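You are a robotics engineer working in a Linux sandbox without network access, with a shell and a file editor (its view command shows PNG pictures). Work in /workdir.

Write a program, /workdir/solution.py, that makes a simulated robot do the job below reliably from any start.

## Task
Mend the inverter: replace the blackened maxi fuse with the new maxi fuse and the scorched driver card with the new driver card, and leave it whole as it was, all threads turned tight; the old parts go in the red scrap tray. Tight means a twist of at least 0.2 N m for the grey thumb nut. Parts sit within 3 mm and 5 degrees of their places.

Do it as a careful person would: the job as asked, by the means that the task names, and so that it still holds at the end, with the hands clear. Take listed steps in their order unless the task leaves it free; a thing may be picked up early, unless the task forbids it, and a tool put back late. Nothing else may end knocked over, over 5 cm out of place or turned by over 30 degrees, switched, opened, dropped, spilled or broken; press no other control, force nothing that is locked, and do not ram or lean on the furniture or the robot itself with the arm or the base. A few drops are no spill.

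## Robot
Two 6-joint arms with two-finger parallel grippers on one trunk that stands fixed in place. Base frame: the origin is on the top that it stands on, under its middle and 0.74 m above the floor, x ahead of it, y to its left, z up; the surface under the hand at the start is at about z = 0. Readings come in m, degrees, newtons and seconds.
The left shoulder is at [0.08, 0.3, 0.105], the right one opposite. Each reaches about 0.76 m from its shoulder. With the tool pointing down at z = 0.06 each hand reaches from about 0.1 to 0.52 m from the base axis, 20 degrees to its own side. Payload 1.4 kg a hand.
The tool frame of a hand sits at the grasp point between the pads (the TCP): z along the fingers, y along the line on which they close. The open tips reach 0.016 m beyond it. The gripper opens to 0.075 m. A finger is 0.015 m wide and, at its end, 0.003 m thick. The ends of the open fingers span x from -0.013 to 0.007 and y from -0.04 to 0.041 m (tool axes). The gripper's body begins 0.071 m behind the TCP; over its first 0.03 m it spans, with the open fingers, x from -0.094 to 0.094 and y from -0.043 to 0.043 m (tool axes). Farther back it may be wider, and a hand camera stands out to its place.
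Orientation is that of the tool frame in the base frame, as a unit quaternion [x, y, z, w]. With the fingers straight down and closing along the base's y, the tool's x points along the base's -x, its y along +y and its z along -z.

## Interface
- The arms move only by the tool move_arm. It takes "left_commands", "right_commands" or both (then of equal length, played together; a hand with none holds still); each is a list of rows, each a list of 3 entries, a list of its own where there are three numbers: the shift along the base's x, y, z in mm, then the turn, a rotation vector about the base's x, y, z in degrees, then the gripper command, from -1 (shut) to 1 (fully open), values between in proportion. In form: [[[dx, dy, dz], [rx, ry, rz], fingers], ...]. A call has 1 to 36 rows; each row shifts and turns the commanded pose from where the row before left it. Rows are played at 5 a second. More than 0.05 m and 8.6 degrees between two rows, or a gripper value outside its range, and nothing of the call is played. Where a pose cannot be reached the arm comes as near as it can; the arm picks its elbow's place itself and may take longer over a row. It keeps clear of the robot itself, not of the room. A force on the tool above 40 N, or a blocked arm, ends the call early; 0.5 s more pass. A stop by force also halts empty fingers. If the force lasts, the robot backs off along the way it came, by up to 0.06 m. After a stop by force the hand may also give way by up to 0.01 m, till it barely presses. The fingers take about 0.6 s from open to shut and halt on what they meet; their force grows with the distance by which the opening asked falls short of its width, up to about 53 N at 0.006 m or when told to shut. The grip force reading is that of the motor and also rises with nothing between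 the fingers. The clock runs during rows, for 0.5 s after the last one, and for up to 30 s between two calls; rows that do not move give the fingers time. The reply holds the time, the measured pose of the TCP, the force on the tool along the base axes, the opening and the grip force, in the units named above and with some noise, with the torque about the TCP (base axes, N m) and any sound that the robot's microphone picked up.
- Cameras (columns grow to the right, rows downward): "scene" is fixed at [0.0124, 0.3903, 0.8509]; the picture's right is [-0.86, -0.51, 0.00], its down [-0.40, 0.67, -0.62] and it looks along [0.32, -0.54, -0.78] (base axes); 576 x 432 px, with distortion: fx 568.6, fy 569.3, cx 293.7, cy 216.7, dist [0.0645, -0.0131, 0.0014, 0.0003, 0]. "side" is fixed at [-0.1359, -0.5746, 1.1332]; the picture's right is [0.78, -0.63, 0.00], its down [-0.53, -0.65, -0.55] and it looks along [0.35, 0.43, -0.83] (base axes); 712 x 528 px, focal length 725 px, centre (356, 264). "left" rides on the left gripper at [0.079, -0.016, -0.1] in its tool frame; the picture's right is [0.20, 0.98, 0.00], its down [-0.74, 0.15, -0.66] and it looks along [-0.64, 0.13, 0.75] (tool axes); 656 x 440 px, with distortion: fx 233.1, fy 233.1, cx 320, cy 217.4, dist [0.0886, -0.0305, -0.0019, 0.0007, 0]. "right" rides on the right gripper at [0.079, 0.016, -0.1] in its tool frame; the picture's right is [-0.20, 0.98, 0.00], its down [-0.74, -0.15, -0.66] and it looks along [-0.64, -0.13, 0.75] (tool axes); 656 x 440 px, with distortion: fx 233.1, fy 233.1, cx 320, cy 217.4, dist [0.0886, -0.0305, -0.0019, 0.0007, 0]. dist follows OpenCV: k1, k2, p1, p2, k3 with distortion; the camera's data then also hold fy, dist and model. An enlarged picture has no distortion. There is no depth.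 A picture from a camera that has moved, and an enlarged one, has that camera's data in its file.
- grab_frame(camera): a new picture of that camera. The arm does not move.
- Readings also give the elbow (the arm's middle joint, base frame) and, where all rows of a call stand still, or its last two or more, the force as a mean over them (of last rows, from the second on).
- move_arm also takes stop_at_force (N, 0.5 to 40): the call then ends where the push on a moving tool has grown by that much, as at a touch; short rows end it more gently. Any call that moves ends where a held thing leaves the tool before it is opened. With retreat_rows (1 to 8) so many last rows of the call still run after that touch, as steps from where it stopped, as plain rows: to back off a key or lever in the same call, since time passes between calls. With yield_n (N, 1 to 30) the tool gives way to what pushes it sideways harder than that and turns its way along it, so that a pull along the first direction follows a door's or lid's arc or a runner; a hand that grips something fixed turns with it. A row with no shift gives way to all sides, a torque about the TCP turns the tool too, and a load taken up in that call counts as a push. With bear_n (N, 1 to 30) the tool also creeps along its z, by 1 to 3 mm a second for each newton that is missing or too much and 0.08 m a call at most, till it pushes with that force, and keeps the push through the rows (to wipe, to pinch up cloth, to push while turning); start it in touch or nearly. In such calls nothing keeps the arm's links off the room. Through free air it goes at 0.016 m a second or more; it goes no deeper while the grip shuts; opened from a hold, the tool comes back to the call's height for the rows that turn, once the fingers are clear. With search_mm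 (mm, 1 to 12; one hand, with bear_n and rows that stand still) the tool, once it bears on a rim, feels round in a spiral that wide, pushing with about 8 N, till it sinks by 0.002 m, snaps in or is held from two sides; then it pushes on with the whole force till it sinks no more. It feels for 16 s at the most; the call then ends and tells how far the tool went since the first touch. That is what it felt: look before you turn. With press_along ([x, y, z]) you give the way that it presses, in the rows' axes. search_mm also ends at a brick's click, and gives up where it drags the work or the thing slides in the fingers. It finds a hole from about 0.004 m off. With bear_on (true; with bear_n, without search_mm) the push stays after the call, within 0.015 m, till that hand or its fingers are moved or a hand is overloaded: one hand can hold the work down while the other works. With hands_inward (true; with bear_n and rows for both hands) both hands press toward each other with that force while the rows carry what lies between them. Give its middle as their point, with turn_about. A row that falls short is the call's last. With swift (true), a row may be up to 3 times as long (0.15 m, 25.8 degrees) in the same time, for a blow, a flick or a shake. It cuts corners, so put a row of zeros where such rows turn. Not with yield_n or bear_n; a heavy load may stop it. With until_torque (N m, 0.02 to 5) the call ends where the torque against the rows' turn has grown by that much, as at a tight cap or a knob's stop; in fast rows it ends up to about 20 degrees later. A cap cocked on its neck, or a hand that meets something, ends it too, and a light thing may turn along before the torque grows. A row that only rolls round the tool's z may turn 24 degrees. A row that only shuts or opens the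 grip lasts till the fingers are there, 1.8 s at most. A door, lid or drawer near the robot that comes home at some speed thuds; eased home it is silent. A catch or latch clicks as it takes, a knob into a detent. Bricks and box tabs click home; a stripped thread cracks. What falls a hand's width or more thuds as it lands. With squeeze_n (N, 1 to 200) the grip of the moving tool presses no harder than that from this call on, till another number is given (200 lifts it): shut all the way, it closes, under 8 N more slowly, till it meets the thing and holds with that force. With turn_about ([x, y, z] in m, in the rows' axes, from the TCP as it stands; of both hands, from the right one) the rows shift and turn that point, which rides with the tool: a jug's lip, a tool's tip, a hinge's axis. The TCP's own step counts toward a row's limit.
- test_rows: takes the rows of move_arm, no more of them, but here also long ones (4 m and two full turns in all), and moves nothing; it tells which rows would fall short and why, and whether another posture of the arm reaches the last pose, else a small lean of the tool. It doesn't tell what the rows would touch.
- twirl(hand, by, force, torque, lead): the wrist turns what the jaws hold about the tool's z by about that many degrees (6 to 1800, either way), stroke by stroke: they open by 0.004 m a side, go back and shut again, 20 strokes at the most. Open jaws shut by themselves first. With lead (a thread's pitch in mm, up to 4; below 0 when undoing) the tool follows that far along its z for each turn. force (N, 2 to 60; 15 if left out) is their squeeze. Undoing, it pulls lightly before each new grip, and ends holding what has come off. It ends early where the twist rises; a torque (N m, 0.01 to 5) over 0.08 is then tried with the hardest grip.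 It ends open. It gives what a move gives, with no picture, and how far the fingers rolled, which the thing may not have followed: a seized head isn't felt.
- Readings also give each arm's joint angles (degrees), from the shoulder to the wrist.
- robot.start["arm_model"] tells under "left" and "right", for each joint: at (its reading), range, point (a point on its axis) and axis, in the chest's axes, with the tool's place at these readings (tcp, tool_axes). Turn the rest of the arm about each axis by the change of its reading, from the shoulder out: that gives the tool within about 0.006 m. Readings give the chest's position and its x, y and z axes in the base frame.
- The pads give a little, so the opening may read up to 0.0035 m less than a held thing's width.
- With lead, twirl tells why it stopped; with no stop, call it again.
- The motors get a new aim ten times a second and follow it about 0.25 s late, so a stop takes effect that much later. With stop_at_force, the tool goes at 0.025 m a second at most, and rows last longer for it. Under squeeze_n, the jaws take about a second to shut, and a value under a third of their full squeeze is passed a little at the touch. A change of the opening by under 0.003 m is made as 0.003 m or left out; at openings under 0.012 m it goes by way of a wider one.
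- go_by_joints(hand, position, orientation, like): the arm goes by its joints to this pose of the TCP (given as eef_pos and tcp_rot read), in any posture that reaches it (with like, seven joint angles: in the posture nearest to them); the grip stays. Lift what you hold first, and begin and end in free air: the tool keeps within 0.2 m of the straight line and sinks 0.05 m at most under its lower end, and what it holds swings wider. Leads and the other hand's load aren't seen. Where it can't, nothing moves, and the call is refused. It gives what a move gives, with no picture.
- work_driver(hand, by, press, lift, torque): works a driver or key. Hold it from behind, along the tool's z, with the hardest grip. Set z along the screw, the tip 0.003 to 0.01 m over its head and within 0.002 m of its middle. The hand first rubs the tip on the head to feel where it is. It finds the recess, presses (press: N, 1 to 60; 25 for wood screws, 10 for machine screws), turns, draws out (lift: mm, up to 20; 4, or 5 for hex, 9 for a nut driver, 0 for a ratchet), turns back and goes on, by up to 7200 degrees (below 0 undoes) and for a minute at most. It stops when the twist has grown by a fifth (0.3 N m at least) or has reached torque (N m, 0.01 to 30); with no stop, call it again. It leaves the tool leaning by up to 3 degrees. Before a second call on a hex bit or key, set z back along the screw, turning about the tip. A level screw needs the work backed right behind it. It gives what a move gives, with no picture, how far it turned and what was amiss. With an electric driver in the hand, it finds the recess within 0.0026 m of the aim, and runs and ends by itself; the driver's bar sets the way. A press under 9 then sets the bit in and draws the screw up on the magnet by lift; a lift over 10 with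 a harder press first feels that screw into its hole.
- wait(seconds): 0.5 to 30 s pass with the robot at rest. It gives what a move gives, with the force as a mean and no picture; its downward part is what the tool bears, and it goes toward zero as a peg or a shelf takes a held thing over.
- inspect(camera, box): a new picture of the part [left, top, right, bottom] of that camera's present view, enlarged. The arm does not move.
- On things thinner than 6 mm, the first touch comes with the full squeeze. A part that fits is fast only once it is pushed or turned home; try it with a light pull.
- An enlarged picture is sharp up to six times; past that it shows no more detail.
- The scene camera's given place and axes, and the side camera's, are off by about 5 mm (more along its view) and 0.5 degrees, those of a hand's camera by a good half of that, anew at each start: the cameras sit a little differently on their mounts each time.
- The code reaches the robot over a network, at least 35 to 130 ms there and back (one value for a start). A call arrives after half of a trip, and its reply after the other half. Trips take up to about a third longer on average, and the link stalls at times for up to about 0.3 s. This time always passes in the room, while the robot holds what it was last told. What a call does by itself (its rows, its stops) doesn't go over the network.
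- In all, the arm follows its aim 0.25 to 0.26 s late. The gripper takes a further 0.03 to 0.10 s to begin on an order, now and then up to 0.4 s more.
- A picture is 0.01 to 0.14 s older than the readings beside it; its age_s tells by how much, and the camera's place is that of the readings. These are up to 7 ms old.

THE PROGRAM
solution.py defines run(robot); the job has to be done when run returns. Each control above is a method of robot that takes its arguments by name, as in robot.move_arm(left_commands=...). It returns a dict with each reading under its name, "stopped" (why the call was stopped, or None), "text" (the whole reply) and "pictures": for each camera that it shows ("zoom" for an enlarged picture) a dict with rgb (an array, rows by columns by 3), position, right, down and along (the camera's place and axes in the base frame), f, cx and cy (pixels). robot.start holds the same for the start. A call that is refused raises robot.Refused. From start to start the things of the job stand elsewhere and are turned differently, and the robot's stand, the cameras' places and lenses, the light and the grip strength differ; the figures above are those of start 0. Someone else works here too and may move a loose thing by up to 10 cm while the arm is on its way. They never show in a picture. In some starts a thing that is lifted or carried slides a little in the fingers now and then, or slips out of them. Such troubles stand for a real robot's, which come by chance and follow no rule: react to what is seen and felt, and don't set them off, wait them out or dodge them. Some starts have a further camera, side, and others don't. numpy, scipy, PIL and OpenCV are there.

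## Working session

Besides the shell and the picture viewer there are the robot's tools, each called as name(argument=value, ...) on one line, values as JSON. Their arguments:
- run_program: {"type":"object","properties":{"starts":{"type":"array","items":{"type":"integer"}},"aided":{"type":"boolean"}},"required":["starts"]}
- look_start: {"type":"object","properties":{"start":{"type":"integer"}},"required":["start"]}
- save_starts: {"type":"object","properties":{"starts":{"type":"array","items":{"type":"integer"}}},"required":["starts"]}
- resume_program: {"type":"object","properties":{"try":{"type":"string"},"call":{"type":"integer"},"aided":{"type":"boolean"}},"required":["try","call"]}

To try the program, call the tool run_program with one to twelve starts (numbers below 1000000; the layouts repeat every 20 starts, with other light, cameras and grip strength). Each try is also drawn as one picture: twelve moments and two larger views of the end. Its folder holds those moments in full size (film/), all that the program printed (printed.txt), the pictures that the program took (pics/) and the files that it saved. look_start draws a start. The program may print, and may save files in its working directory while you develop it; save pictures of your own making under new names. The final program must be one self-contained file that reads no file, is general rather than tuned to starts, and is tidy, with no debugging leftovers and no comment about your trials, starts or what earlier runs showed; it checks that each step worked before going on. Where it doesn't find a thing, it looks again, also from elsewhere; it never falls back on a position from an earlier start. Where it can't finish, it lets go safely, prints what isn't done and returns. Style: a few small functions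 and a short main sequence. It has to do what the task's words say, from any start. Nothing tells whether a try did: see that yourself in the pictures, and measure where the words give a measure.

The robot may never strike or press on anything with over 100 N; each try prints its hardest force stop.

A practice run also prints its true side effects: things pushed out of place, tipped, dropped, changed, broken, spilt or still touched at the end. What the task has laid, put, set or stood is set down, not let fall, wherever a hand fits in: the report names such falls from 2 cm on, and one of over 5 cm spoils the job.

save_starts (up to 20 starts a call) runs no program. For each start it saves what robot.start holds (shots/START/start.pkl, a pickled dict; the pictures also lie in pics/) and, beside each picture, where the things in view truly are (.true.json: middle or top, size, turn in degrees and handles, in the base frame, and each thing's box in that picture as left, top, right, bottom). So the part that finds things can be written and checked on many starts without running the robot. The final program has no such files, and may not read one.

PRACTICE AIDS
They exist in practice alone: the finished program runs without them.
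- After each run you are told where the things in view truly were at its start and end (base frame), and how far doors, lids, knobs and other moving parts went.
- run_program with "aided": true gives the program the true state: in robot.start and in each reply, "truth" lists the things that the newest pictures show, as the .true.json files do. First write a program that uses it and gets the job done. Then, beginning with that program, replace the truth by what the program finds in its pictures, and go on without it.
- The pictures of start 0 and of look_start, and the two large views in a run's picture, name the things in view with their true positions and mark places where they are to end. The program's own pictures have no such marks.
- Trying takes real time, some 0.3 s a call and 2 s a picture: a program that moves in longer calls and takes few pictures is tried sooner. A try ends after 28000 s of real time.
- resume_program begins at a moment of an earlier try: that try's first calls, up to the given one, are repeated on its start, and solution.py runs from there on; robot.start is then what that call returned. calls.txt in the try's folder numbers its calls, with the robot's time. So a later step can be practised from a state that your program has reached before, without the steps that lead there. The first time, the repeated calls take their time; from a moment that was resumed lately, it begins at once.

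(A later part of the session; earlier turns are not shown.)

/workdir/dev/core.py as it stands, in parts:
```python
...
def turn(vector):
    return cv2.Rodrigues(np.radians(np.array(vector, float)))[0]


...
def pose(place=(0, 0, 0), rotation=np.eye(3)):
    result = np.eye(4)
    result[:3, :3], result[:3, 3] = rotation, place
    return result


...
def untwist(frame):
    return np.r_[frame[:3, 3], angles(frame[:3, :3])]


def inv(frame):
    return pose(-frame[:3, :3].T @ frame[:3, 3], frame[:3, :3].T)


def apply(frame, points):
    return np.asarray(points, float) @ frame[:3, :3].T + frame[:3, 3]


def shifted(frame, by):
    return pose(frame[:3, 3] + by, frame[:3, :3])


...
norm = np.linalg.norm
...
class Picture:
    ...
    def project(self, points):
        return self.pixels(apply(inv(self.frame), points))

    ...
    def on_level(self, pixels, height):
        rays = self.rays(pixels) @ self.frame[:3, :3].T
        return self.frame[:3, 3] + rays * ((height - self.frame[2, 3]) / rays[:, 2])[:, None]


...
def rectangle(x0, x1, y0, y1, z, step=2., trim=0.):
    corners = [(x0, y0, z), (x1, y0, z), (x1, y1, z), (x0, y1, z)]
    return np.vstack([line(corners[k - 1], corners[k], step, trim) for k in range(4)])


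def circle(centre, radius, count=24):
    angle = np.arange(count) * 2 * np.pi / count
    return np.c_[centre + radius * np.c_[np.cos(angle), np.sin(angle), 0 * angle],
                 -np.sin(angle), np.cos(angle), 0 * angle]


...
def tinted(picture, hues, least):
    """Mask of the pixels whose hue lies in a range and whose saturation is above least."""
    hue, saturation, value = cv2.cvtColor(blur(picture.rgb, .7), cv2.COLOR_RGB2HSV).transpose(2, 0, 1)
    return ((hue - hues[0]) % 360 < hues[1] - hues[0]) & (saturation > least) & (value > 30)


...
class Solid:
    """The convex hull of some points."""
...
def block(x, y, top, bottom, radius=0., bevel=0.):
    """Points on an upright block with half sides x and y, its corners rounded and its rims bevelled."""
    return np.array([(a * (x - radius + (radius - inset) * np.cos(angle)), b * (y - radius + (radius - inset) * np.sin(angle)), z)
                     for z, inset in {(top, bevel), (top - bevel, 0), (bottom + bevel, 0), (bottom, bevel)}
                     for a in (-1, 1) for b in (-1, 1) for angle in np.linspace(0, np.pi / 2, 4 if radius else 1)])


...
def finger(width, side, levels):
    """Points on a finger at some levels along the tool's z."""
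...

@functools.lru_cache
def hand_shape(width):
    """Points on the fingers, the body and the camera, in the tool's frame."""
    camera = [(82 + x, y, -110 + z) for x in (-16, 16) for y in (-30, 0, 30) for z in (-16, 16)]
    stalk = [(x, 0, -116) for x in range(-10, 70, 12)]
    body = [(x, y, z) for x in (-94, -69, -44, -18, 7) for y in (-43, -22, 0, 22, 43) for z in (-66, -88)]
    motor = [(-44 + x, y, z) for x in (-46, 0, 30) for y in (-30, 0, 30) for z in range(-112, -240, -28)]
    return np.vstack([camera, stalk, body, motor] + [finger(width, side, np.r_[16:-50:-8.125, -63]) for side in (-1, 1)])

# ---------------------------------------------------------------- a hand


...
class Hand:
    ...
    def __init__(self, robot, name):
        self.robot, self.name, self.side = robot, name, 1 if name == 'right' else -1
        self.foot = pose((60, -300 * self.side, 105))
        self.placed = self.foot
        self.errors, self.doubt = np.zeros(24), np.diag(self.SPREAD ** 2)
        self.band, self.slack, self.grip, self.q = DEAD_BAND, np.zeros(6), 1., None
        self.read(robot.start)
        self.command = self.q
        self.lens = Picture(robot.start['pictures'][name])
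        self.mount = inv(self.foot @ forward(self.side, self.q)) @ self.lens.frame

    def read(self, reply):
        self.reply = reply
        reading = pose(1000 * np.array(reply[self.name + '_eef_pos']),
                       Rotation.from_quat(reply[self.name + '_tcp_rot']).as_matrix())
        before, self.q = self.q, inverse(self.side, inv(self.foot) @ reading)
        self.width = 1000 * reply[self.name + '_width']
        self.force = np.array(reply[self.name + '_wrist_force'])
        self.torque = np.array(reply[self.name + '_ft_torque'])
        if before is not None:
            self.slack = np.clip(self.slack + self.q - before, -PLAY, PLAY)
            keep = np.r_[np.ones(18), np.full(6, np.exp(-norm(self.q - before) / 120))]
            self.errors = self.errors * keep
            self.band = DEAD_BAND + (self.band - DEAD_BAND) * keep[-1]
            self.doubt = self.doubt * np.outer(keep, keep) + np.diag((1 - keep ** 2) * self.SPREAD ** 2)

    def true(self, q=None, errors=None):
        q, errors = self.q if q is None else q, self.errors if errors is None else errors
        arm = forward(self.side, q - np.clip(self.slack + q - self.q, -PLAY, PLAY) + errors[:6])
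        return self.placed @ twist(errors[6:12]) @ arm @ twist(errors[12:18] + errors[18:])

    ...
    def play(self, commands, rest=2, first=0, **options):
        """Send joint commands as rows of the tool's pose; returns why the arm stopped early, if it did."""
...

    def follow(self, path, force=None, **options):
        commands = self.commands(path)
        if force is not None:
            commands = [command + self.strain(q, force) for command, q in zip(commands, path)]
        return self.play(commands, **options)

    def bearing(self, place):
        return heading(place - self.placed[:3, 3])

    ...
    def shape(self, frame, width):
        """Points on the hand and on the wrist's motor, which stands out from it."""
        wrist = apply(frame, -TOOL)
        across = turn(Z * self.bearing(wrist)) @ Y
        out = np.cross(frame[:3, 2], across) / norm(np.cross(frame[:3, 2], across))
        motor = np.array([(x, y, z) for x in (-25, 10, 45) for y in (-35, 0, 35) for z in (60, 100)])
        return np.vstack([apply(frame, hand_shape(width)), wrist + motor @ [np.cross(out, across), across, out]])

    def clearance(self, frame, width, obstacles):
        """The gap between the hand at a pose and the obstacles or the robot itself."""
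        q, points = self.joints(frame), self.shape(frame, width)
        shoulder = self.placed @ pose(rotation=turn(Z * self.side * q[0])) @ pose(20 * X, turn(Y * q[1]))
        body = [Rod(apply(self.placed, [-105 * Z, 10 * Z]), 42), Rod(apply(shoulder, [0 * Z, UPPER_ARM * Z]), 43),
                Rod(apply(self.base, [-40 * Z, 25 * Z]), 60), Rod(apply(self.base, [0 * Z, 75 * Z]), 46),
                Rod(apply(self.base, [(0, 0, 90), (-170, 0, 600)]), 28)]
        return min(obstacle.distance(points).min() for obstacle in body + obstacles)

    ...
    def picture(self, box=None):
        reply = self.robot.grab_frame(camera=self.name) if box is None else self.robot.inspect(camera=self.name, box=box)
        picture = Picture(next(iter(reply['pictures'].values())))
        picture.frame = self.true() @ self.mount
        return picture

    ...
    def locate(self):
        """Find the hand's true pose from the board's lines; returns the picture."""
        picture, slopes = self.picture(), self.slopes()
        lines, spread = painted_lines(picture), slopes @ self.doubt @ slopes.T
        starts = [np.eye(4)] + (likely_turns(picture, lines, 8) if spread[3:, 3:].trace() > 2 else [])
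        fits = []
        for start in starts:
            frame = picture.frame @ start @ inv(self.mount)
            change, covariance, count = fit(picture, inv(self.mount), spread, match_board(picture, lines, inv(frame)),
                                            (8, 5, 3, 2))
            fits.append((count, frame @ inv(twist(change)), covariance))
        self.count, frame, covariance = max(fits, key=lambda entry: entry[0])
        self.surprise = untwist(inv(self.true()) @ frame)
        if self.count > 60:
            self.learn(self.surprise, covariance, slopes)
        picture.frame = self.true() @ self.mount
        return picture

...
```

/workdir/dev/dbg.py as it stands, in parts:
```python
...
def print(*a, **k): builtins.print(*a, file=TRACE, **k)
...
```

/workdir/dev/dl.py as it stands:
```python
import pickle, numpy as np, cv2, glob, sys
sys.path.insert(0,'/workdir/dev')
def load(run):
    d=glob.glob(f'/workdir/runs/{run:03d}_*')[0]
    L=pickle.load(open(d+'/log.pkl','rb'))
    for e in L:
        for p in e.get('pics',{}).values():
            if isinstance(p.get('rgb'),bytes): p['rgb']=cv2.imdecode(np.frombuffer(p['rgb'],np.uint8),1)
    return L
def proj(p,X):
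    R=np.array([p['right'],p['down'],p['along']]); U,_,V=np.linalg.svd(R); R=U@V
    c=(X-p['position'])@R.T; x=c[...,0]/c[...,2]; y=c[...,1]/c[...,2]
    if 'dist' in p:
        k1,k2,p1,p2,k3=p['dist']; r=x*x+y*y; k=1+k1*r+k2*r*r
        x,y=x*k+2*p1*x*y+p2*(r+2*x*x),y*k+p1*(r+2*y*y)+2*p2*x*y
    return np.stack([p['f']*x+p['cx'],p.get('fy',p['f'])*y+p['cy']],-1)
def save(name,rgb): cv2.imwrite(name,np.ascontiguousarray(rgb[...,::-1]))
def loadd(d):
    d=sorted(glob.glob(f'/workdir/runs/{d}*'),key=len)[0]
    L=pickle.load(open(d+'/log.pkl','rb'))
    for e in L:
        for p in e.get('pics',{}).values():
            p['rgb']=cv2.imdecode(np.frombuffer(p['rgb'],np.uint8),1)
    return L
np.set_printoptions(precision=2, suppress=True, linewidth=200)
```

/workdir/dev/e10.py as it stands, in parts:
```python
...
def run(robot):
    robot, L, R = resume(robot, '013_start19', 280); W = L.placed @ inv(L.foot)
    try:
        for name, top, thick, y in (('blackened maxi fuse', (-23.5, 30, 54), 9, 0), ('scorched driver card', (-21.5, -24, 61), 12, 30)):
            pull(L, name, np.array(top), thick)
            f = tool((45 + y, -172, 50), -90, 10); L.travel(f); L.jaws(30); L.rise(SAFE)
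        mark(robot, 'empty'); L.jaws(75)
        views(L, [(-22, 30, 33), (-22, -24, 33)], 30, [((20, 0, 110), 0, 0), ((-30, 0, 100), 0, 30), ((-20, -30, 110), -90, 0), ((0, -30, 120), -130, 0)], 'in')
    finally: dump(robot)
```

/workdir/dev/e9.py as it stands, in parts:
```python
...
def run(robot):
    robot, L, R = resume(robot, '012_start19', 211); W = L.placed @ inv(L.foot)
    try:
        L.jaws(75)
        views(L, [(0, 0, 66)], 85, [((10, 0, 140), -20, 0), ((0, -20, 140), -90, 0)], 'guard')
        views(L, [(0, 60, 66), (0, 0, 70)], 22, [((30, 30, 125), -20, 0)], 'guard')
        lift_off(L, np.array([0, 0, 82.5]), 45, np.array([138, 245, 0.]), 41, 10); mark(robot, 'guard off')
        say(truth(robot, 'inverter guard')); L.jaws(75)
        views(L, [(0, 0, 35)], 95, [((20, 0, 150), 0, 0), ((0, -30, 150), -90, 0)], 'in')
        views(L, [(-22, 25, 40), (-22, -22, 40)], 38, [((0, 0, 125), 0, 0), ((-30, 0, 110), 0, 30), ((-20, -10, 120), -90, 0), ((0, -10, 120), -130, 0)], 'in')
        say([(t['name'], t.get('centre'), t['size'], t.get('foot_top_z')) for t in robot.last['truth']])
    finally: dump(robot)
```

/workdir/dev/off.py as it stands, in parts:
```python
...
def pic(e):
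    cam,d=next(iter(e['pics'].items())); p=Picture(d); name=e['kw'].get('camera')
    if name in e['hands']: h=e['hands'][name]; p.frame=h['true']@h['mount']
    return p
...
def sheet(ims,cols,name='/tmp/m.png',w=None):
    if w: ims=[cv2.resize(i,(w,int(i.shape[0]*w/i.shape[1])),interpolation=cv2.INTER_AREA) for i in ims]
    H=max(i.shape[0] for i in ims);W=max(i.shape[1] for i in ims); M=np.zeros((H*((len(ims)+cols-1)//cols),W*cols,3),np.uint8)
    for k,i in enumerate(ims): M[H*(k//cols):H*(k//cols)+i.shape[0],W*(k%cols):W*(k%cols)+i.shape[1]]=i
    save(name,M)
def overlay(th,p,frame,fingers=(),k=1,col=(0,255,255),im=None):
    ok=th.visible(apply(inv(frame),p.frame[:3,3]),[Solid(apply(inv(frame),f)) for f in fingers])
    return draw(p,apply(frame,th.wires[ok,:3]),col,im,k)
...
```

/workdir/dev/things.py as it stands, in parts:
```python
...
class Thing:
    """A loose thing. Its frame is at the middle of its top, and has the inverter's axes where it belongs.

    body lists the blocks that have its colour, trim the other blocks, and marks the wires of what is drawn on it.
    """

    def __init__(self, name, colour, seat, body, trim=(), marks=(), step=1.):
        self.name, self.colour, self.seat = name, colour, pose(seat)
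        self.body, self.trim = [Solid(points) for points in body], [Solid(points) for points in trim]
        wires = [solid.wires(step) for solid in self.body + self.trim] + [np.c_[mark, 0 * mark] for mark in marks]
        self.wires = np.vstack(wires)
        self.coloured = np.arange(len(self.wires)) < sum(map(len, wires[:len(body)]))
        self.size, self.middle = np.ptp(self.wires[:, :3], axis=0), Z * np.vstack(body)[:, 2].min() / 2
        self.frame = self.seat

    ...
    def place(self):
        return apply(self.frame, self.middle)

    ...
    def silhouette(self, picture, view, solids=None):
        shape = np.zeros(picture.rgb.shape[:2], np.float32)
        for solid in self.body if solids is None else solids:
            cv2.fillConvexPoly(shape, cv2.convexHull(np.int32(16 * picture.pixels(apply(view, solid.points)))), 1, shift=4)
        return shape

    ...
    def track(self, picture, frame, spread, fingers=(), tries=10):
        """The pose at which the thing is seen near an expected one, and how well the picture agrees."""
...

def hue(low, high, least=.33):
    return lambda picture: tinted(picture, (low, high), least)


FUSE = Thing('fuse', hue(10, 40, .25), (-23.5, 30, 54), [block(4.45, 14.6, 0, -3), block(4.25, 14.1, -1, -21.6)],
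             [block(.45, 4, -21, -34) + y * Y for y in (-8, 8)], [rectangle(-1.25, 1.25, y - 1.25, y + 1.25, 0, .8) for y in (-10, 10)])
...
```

View /tmp/m.png

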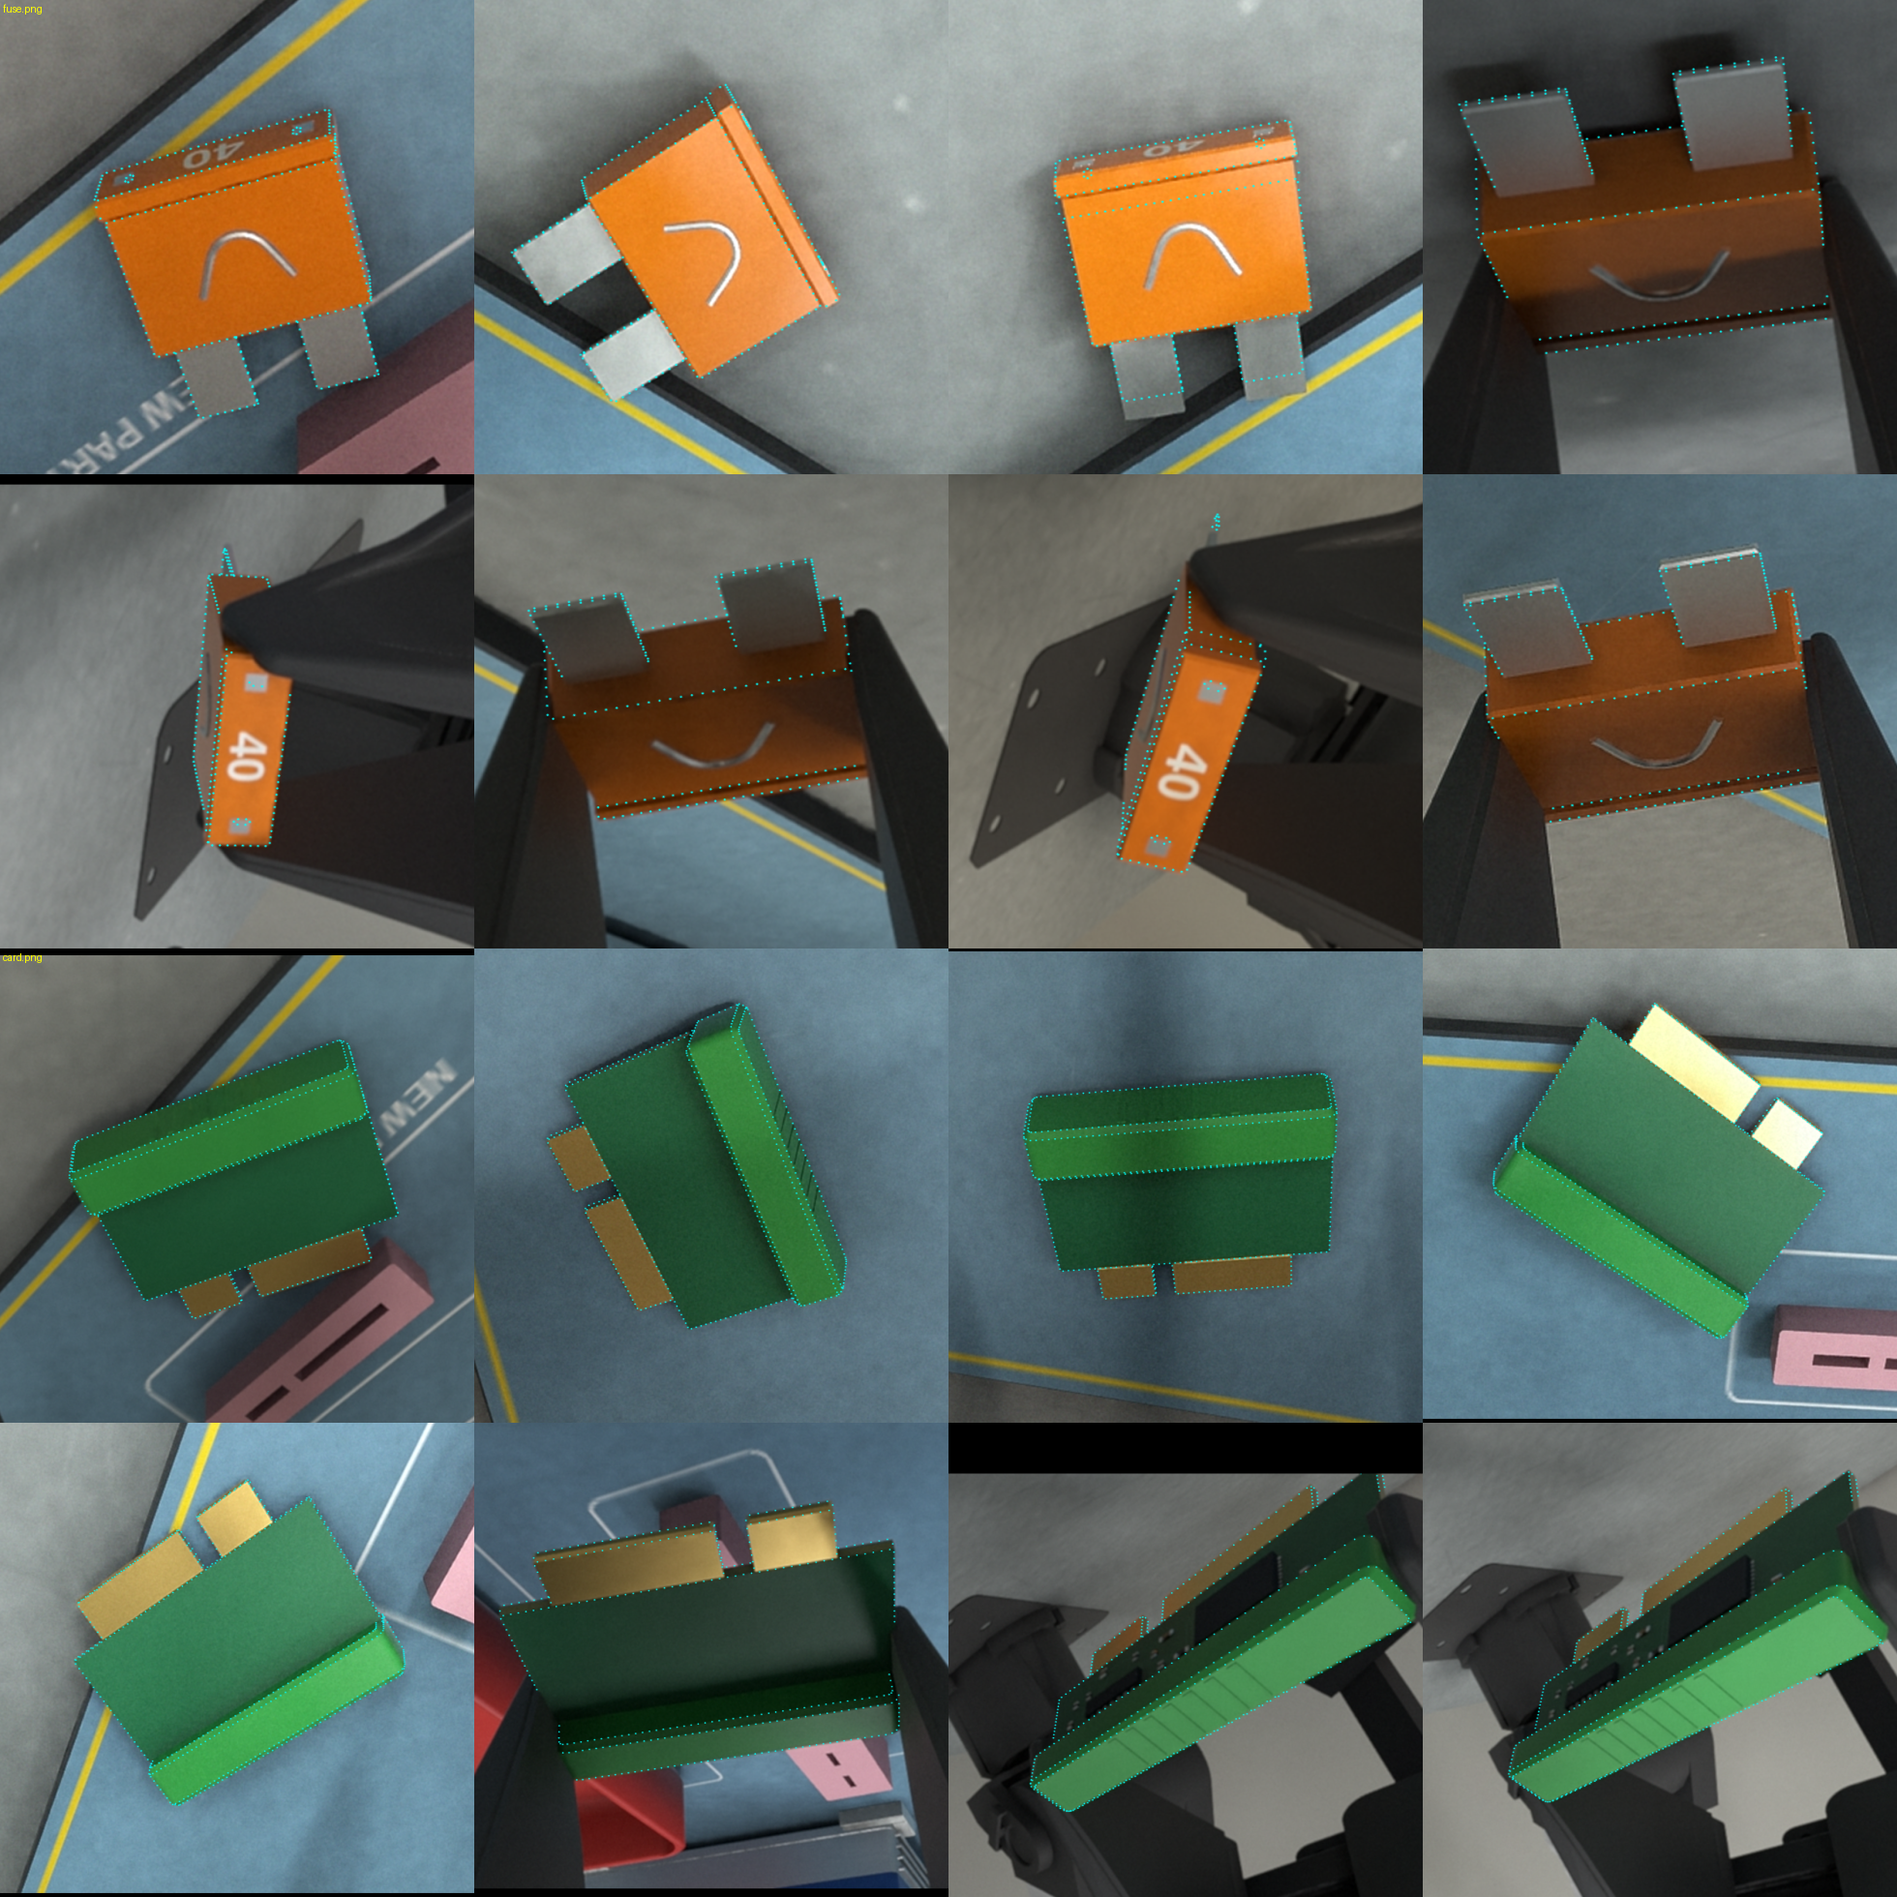

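```bash
cd /workdir; export PYTHONPATH=$PYTHONPATH:/workdir/dev; python3 - <<'E'
s=open('dev/things.py').read()
a=s.index("FUSE = Thing(")
s=s[:a]+'''def prism(radius, top, bottom):
    return np.vstack([circle((0, 0, z), radius, 20)[:, :3] for z in (top, bottom)])


def cream(picture):
    return tinted(picture, (25, 70), .12)


FUSE = Thing('fuse', hue(10, 40, .25), (-23.5, 30, 54), [block(4.45, 14.6, 0, -2.9), block(4.05, 14.25, -1, -21.6)],
             [block(.4, 4.1, -21, -34.1) + y * Y for y in (-8.3, 8.3)],
             [rectangle(-1.2, 1.2, y - 1.5, y + 1.5, 0, .8) for y in (-10.5, 10.5)])
CARD = Thing('card', hue(95, 165), (-21.5, -24, 61), [block(6, 25, 0, -9, 1.8, .9), block(.85, 25, -8, -32)],
             [block(.8, half, -31, -39.8) + y * Y for y, half in ((-13, 5), (7, 11))])
COVER = Thing('cover', hue(205, 240, .6), (0, 0, 104), [block(60, 95, -24, -74)], [block(8, 43, 0, -10)],
              [circle((x, y, -24), 3.5, 10) for x in (-51, 51) for y in (-86, 86)], 3)
GUARD = Thing('guard', cream, (0, 0, 75), [block(44, 70, -9, -12, 6), block(6.5, 20, 0, -10, 3)], [],
              [circle((0, y, -9), 3.25, 12) for y in (-58, 58)], 2)
'''
open('dev/things.py','w').write(s)
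E
cat > /tmp/t4.py <<'E'
from off import *
exec(open('/workdir/dev/things.py').read())
ims=[]
for e in loadd('012_start19'):
    if e['call'] in('grab_frame','inspect') and 176<=e['n']<=206 and e['kw']['camera']=='left':
        p=pic(e); im=overlay(COVER,p,COVER.seat,[],1); cv2.putText(im,str(e['n']),(5,22),0,.8,(255,255,0),2); ims.append(im)
for e in loadd('013_start19'):
    if e['n'] in (217,220,223,224):
        p=pic(e); im=overlay(GUARD,p,GUARD.seat,[],1); cv2.putText(im,str(e['n']),(5,22),0,.8,(255,255,0),2); ims.append(im)
sheet(ims,3)
E
python3 /tmp/t4.py
```

```text
(no output)
```

View /tmp/m.png

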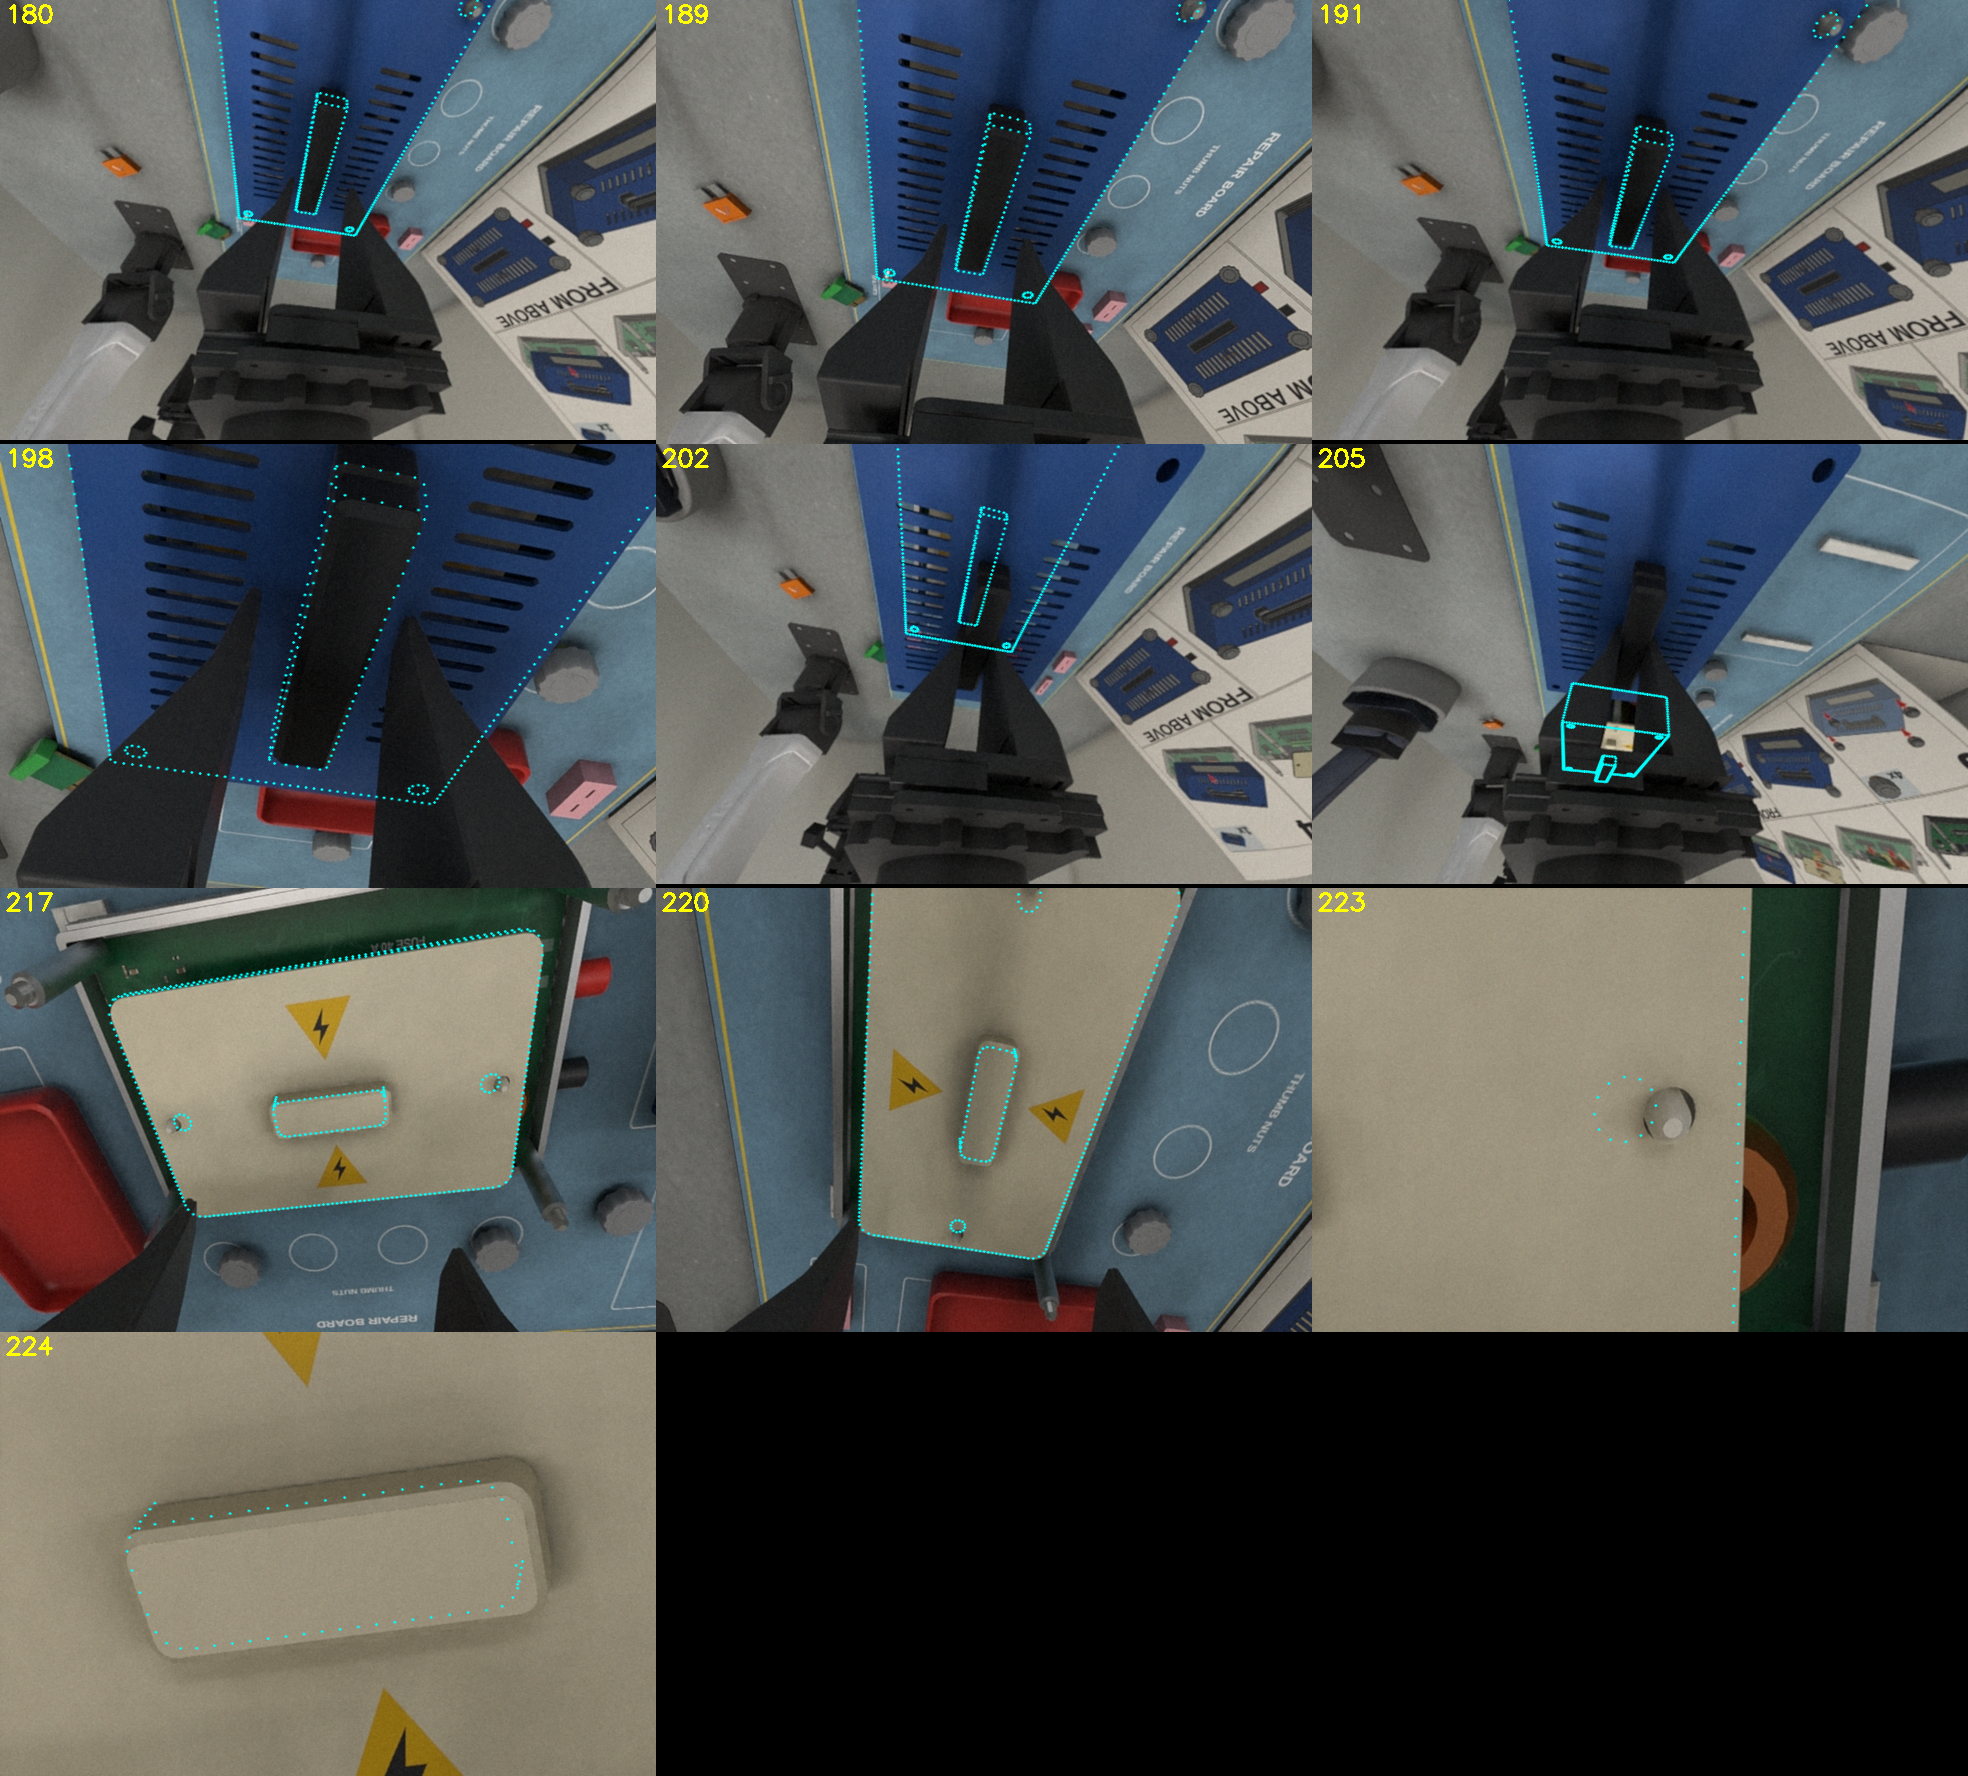

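```bash
cd /workdir; export PYTHONPATH=$PYTHONPATH:/workdir/dev; python3 - <<'E'
import pickle,glob,numpy as np
np.set_printoptions(precision=2,suppress=True,linewidth=200)
for d in sorted(glob.glob('runs/01[0-6]*')):
    try: L=pickle.load(open(d+'/log.pkl','rb'))
    except Exception as ex: continue
    for k,e in enumerate(L):
        if e.get('stopped') and 'force' not in e['stopped'][:40]:
            kw=e['kw']; key=[x for x in kw if 'commands' in x]
            if not key: continue
            h=key[0].split('_')[0]; prev=[x for x in L[:k] if h+'_width' in x][-1]
            print(d[5:],e['n'],e['stopped'][:110],'| grip',kw[key[0]][0][2]*37.5+37.5,len(kw[key[0]]),'w',prev[h+'_width'],e[h+'_width'])
E
sed -n 1,40p runs/012_start1/trace.txt 2>/dev/null | cut -c1-170 || true; ls runs/012_start1; sed -n 1,30p runs/012_start1/printed.txt | cut -c1-150
```

```text
calls.txt
film
film.png
log.pkl
marks.pkl
pics
printed.txt
solution.py
True [ 2.59 -1.07  4.57 -0.44 -0.25  0.12]
9 fix l 286 [-0.97  0.24  0.34 -0.6   3.12  0.73]
11 fix l 326 [ 1.36  3.04  0.52 -0.33  0.22  0.06]
True [ 5.65  2.01 -2.57  0.3   0.03  0.06]
20 fix r 199 [-1.98  0.44  1.62 -1.1   1.86  2.68]
22 fix r 382 [ 3.82  1.48 -0.68  0.61  0.45 -0.06]
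25 fix l 347 [-0.36  0.14 -1.97 -0.42  0.35 -0.14]
27 fix l 164 [ 0.72 -0.43  0.22  0.99  0.56  0.24]
31 down l p[-50.57  86.24  99.11] z[0.06 0.08] F [-0.4  0.9  0.1] T [0.   0.06 0.03] w 43.9 0.2  ['stops so far: 1']
0 [-2.38 -3.42  1.48] [ 3.3 -2.3 -4.5] 25.1 28.8 35.1  [ 2.11  3.38 -2.69]
1 [-2.61 -4.18 -0.2 ] [ 2.9 -0.9 -3.3] 25.1 29.0 42.1  [-0.19 -0.54 -0.36]
2 [-1.7  -1.75  1.46] [ 3.7 -1.3 -2.1] 24.8 27.8 49.1  [-0.18  0.75  0.09]
3 [-2.1  -1.75  0.78] [ 4.  -1.4 -3.9] 25.1 27.9 56.1  [1.22 0.75 0.65]
4 [-2.98 -4.04  3.03] [ 4.8 -1.4 -3.1] 25.1 29.2 63.0  [-0.19 -0.41 -0.26]
5 [-1.91 -2.35  2.06] [ 4.6 -1.7 -2.7] 24.8 32.7 70.0  [ 0.48 -0.07  0.09]
6 [-2.1  -2.88  2.45] [ 4.2 -1.4 -2.7] 25.1 29.1 77.0  [-0.22  0.42  0.09]
7 [-1.21 -2.4   2.05] [ 4.8 -1.4 -3.1] 25.1 28.9 83.9  [-0.59 -0.19  0.14]
8 [-1.69 -2.22  2.49] [ 4.6 -1.5 -3.3] 24.8 28.3 90.9  [-0.95 -0.88 -0.27]
9 [-0.73 -1.47  2.04] [ 4.6 -0.8 -3.2] 24.8 29.0 98.1  [0.56 1.32 0.56]
10 [ -0.07 -10.1   13.45] [ 5.1 -1.8  1.2] 24.8 29.5 105.0  56 fix l 153 [-0.7   1.09 -0.39 -0.21  0.09 -0.23]
60 set l p[ 86.36 343.49  31.87] z[1.07 0.05] F [0.5 1.2 2.1] T [ 0.04  0.05 -0.06] w 24.8 29.8  ['stops so far: 1']
mark 62 
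64 fix l 275 [ 1.53 -1.44  1.22 -0.05  0.15  0.19]
66 fix l 252 [-0.68 -1.09  0.9  -0.04 -0.18 -0.03]
78 down l p[51.35 86.5  99.53] z[-0.15 -0.19] F [-0.7 -0.1 -3.2] T [ 0.01 -0.01 -0.02] w 43.9 0.1  ['stops so far: 1']
0 [-0.3  -4.36  4.35] [ 5.5 -2.2 -4.9] 25.1 27.7 144.5  [ 3.28 12.89 12.08]
1 [  0.93 -10.29  24.7 ] [ 5.7 -1.9  0.8] 21.9 0.2 151.5  85 fix l 268 [ 0.42  1.24  0.55  0.   -0.11  0.02]
88 set l p[112.46 146.2   23.26] z[-1.26  0.72] F [ 8.8 -5.   3.2] T [0.   0.14 0.01] w 21.9 0.1  ['stops so far: 1']
mark 90 
94 fix r 312 [ 0.93 -1.02  0.71  0.07  0.24  0.14]Traceback (most recent call last):
  File "<stdin>", line 10, in <module>
IndexError: list index out of range
```

```bash
cd /workdir; python3 - <<'E'
s=open('dev/core.py').read()
a=s.index("@functools.lru_cache"); b=s.index("# ---------------------------------------------------------------- a hand")
s=s[:a]+'''@functools.lru_cache
def hand_shape(width):
    """Points on each finger, the body, the camera, its stalk and the motor, in the tool's frame."""
    def grid(*axes):
        return np.array(list(itertools.product(*axes)), float)

    return [*(finger(width, side, np.r_[16:-50:-8.125, -63]) for side in (-1, 1)),
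            grid((-94, -69, -44, -18, 7), (-43, -22, 0, 22, 43), (-66, -88)), grid((66, 98), (-30, 0, 30), (-126, -94)),
            grid(range(-10, 70, 12), (-5, 5), (-120, -112)), grid((-90, -44, -14), (-30, 0, 30), range(-112, -240, -28))]

'''+s[b:]
s=s.replace("np.vstack([apply(frame, hand_shape(width)), wrist","np.vstack([apply(frame, np.vstack(hand_shape(width))), wrist")
s=s.replace('''    def clearance(self, frame''','''    def solids(self, frame, width):
        return [Solid(apply(frame, points)) for points in hand_shape(width)]

    def fingers(self):
        return [apply(self.true(), finger(self.width, side, (16, 8, -8, -30, -45))) for side in (-1, 1)]

    def clearance(self, frame''')
s=s.replace('''    def bearing(self, place):''','''    def push(self, force, path=(), **options):
        """Follow a path, and then press with a force."""
        links = path[-1] if len(path) else self.q - self.slack
        strain = self.strain(links, force)
        *commands, last = self.commands([*path, links + np.clip(strain, -.1, .1)])
        return self.play(commands + [last + strain], **options)

    def bearing(self, place):''')
s=s.replace('''    def follow(self, path, force=None, **options):
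        commands = self.commands(path)
        if force is not None:
            commands = [command + self.strain(q, force) for command, q in zip(commands, path)]
        return self.play(commands, **options)
''','''    def follow(self, path, **options):
        return self.play(self.commands(path), **options)
''')
s=s.replace("        if self.count > 60:","        if self.count > 80:")
s=s.replace("        self.placed = self.foot\n","        self.placed, self.other, self.load, self.held = self.foot, None, None, None\n")
s=s.replace('''        self.torque = np.array(reply[self.name + '_ft_torque'])
''','''        self.squeeze = reply[self.name + '_finger_force']
''')
s=s.replace('''+ np.diag((1 - keep ** 2) * self.SPREAD ** 2)
''','''+ np.diag((1 - keep ** 2) * self.SPREAD ** 2)
        if self.load:
            self.load.frame = self.true() @ self.held
''')
open('dev/core.py','w').write(s)

s=open('dev/things.py').read()
s=s.replace('''    body lists the blocks that have its colour, trim the other blocks, and marks the wires of what is drawn on it.
''','''    body lists the blocks that have its colour, trim the other blocks, and marks the wires of what is drawn on it.
    It comes to rest with one of its tilts about y, and with its middle at height over the ground.
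''')
s=s.replace("def __init__(self, name, colour, seat, body, trim=(), marks=(), step=1.):\n        self.name, self.colour, self.seat = name, colour, pose(seat)",
 "def __init__(self, name, colour, seat, height, tilts, step, body, trim=(), marks=()):\n        self.name, self.colour, self.seat, self.height, self.tilts = name, colour, pose(seat), height, tilts")
a=s.index("def hue(low")
s=s[:a].rstrip()+'''

    def laid(self, place, yaw, tilt):
        return pose(place, turn(Z * yaw) @ turn(Y * tilt)) @ pose(-self.middle)

    def lying(self, picture, near):
        """The pose at which the thing rests under the patch of its colour near a place, and how well that agrees."""
        _, labels, stats, centres = cv2.connectedComponentsWithStats(self.colour(picture).astype(np.uint8))
        if len(stats) < 2:
            return self.frame, 0
        best = 1 + (stats[1:, 4] / (40 + norm(centres[1:] - picture.project(near), axis=1))).argmax()
        patch, middle, found = labels == best, resting(picture, centres[best], self.height), []
        for tilt, first in itertools.product(self.tilts, (0, 180) if self.tilts[0] else (-90,)):
            frame = min((self.laid(middle, yaw, tilt) for yaw in range(first, first + 180, 6)),
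                        key=lambda frame: abs(self.silhouette(picture, inv(picture.frame) @ frame) - patch).sum())
            found.append(self.track(picture, frame, [6, 8, 8, 8, 4, 4] if tilt else [15, 15, 6, 3, 3, 6], tries=3))
        frame, score = max(found, key=lambda entry: entry[1])
        middle = apply(frame, self.middle)
        return shifted(frame, resting(picture, picture.project(middle), self.height) - middle), score


def ground(place):
    """Height of the board or the table under something that lies at a place."""
    return float(np.interp(max(abs(place[0] - 50) - 165, abs(place[1]) - 385), [0, 20], [8, 0]))


def resting(picture, pixel, height):
    """The point at a pixel that lies a height above the ground."""
    return picture.on_level(pixel, ground(picture.on_level(pixel, height + 4)[0]) + height)[0]


def hue(low, high, least):
    return lambda picture: tinted(picture, (low, high), least)


def grey(picture):
    mask = ~tinted(picture, (0, 360), .17) & (picture.rgb.max(2) > 55)
    width = 2 * int(picture.focal[0] / 120) + 3
    return cv2.morphologyEx(mask.astype(np.uint8), cv2.MORPH_OPEN, np.ones((width, width), np.uint8))


def prism(radius, top, bottom):
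    return np.vstack([circle((0, 0, z), radius, 20)[:, :3] for z in (top, bottom)])


def maxi_fuse(name, colour):
    return Thing(name, colour, (-23.5, 30, 54), 4.4, [-90], 1, [block(4.45, 14.6, 0, -2.9), block(4.05, 14.25, -1, -21.6)],
                 [block(.4, 4.1, -21, -34.1) + y * Y for y in (-8.3, 8.3)],
                 [rectangle(-1.2, 1.2, y - 1.5, y + 1.5, 0, .8) for y in (-10.5, 10.5)])


def driver_card(name, colour):
    return Thing(name, colour, (-21.5, -24, 61), 4.2, [-80, 80], 1, [block(6, 25, 0, -9, 1.8, .9), block(.85, 25, -8, -32)],
                 [block(.8, half, -31, -39.8) + y * Y for y, half in ((-13, 5), (7, 11))])


STUDS = [(x, y) for y in (86, -86) for x in (-51, 51)]
PINS = [(0, -62), (0, 62)]
FUSE, OLD_FUSE = maxi_fuse('new fuse', hue(10, 40, .25)), maxi_fuse('old fuse', hue(-20, 35, .2))
CARD, OLD_CARD = driver_card('new card', hue(95, 165, .33)), driver_card('old card', hue(0, 70, .3))
COVER = Thing('cover', hue(205, 240, .58), (0, 0, 104), 37, [0], 3, [block(60, 95, -24, -74, 3)], [block(8, 43, 0, -10)],
              [circle((*stud, -24), 3.5, 12) for stud in STUDS])
GUARD = Thing('guard', hue(25, 70, .12), (0, 0, 75), 18, [0], 2, [block(44, 70, -9, -12, 6), block(7, 21, 0, -10, 3)], [],
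              [circle((*pin, -9), 2.8, 12) for pin in PINS])
NUTS = [Thing('nut', grey, (*stud, 97), 8.5, [0], 1, [prism(12.8, 0, -10), prism(6, -9, -17)]) for stud in STUDS]
TRAY = Thing('tray', hue(-15, 12, .5), (0, 0, -99), 12.5, [0], 3, [block(65, 45, 0, -25, 12)])
THINGS = [FUSE, CARD, OLD_FUSE, OLD_CARD, COVER, GUARD, TRAY, *NUTS]
'''
open('dev/things.py','w').write(s)
E
export PYTHONPATH=$PYTHONPATH:/workdir/dev
cat > /tmp/t4.py <<'E'
from off import *
import time
exec(open('/workdir/dev/parts.py').read()); OF,OC=FUSE,CARD
exec(open('/workdir/dev/things.py').read())
ims=[]
for run in sorted(glob.glob('/workdir/runs/015_*')):
    for e in loadd(run.split('/')[-1]):
        if e['call']=='inspect' and e['tag'].startswith('new'):
            o,th=(OF,FUSE) if 'fuse' in e['tag'] else (OC,CARD); p=pic(e); f=o.lying(p); t0=time.time()
            fr,sc=th.lying(p,resting(p,p.size/2,4))
            d=untwist(inv(f)@fr) if f is not None else None
            if th is FUSE and f is not None and abs(d[5])>90: d=untwist(inv(f)@fr@pose(rotation=turn(Z*180)))
            if d is None or norm(d[:3])>1.5 or norm(d[3:])>5 or sc<.55: print(run[-2:],e['n'],th.name,d,'%.2f %.1f'%(sc,time.time()-t0))
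L={e['n']:e for e in loadd('013_start19')}
for n,th,near in ((216,GUARD,(0,0,70)),(222,TRAY,(50,-190,20)),(260,TRAY,(50,-190,20)),(257,GUARD,(138,245,25)),(257,COVER,(-12,245,45)),(220,NUTS[0],(95,-85,16)),(242,NUTS[0],(95,-85,16)),(264,NUTS[0],(95,-85,16)),(217,NUTS[0],(110,85,16))):
    p=pic(L[n]); fr,sc=th.lying(p,np.array(near,float)); print(n,th.name,untwist(fr),sc); im=overlay(th,p,fr); m=th.colour(p)>0; im[m]=im[m]*.7+np.array([70,0,70]); ims.append(im)
sheet(ims,3)
E
python3 /tmp/t4.py
```

```text
22 14 new fuse [ 0.92 -0.02 -0.13  0.36  5.48 -1.76] 0.89 0.5
26 14 new fuse [-0.82 -0.74  0.24 -0.71 -6.45 -0.59] 0.61 0.5
26 17 new fuse [ 1.32 -0.04 -0.3  -0.18  6.74  8.01] 0.83 0.5
28 14 new fuse [ 0.22  0.71 -0.4  -3.86  2.31 11.81] 0.62 0.5
28 17 new fuse [0.2  0.14 0.03 0.07 1.74 6.18] 0.63 0.5
38 17 new fuse [ -2.42  -0.15  -0.04  -0.27 -12.37   0.98] 0.80 0.4
216 guard [17.98 -3.43 32.   -0.38 -1.3  -0.35] 0.666192360887872
222 tray [  62.72 -174.97   33.      1.23   -0.17    1.95] 0.7901111121020308
260 tray [  63.18 -174.64   33.      0.66   -0.24    2.03] 0.7832169272041926
257 guard [139.78 245.84  32.    -0.05  -0.61  -0.24] 0.915185630164153
257 cover [ -6.91 241.47  82.     0.29   0.86  -0.21] 0.6508787191012161
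220 nut [-126.    -59.77   20.67   -0.22   -0.42  -85.29] -2.112587203962428
242 nut [121.82 -79.19  24.99  -2.1    0.25 -74.78] 0.1213173542220124
264 nut [-125.85  -69.73   20.71   -0.02   -0.1   -76.99] -2.293746993374629
217 nut [ 99.38 147.26  24.99  -2.96  -0.48 -76.62] 0.5671239742275205
```

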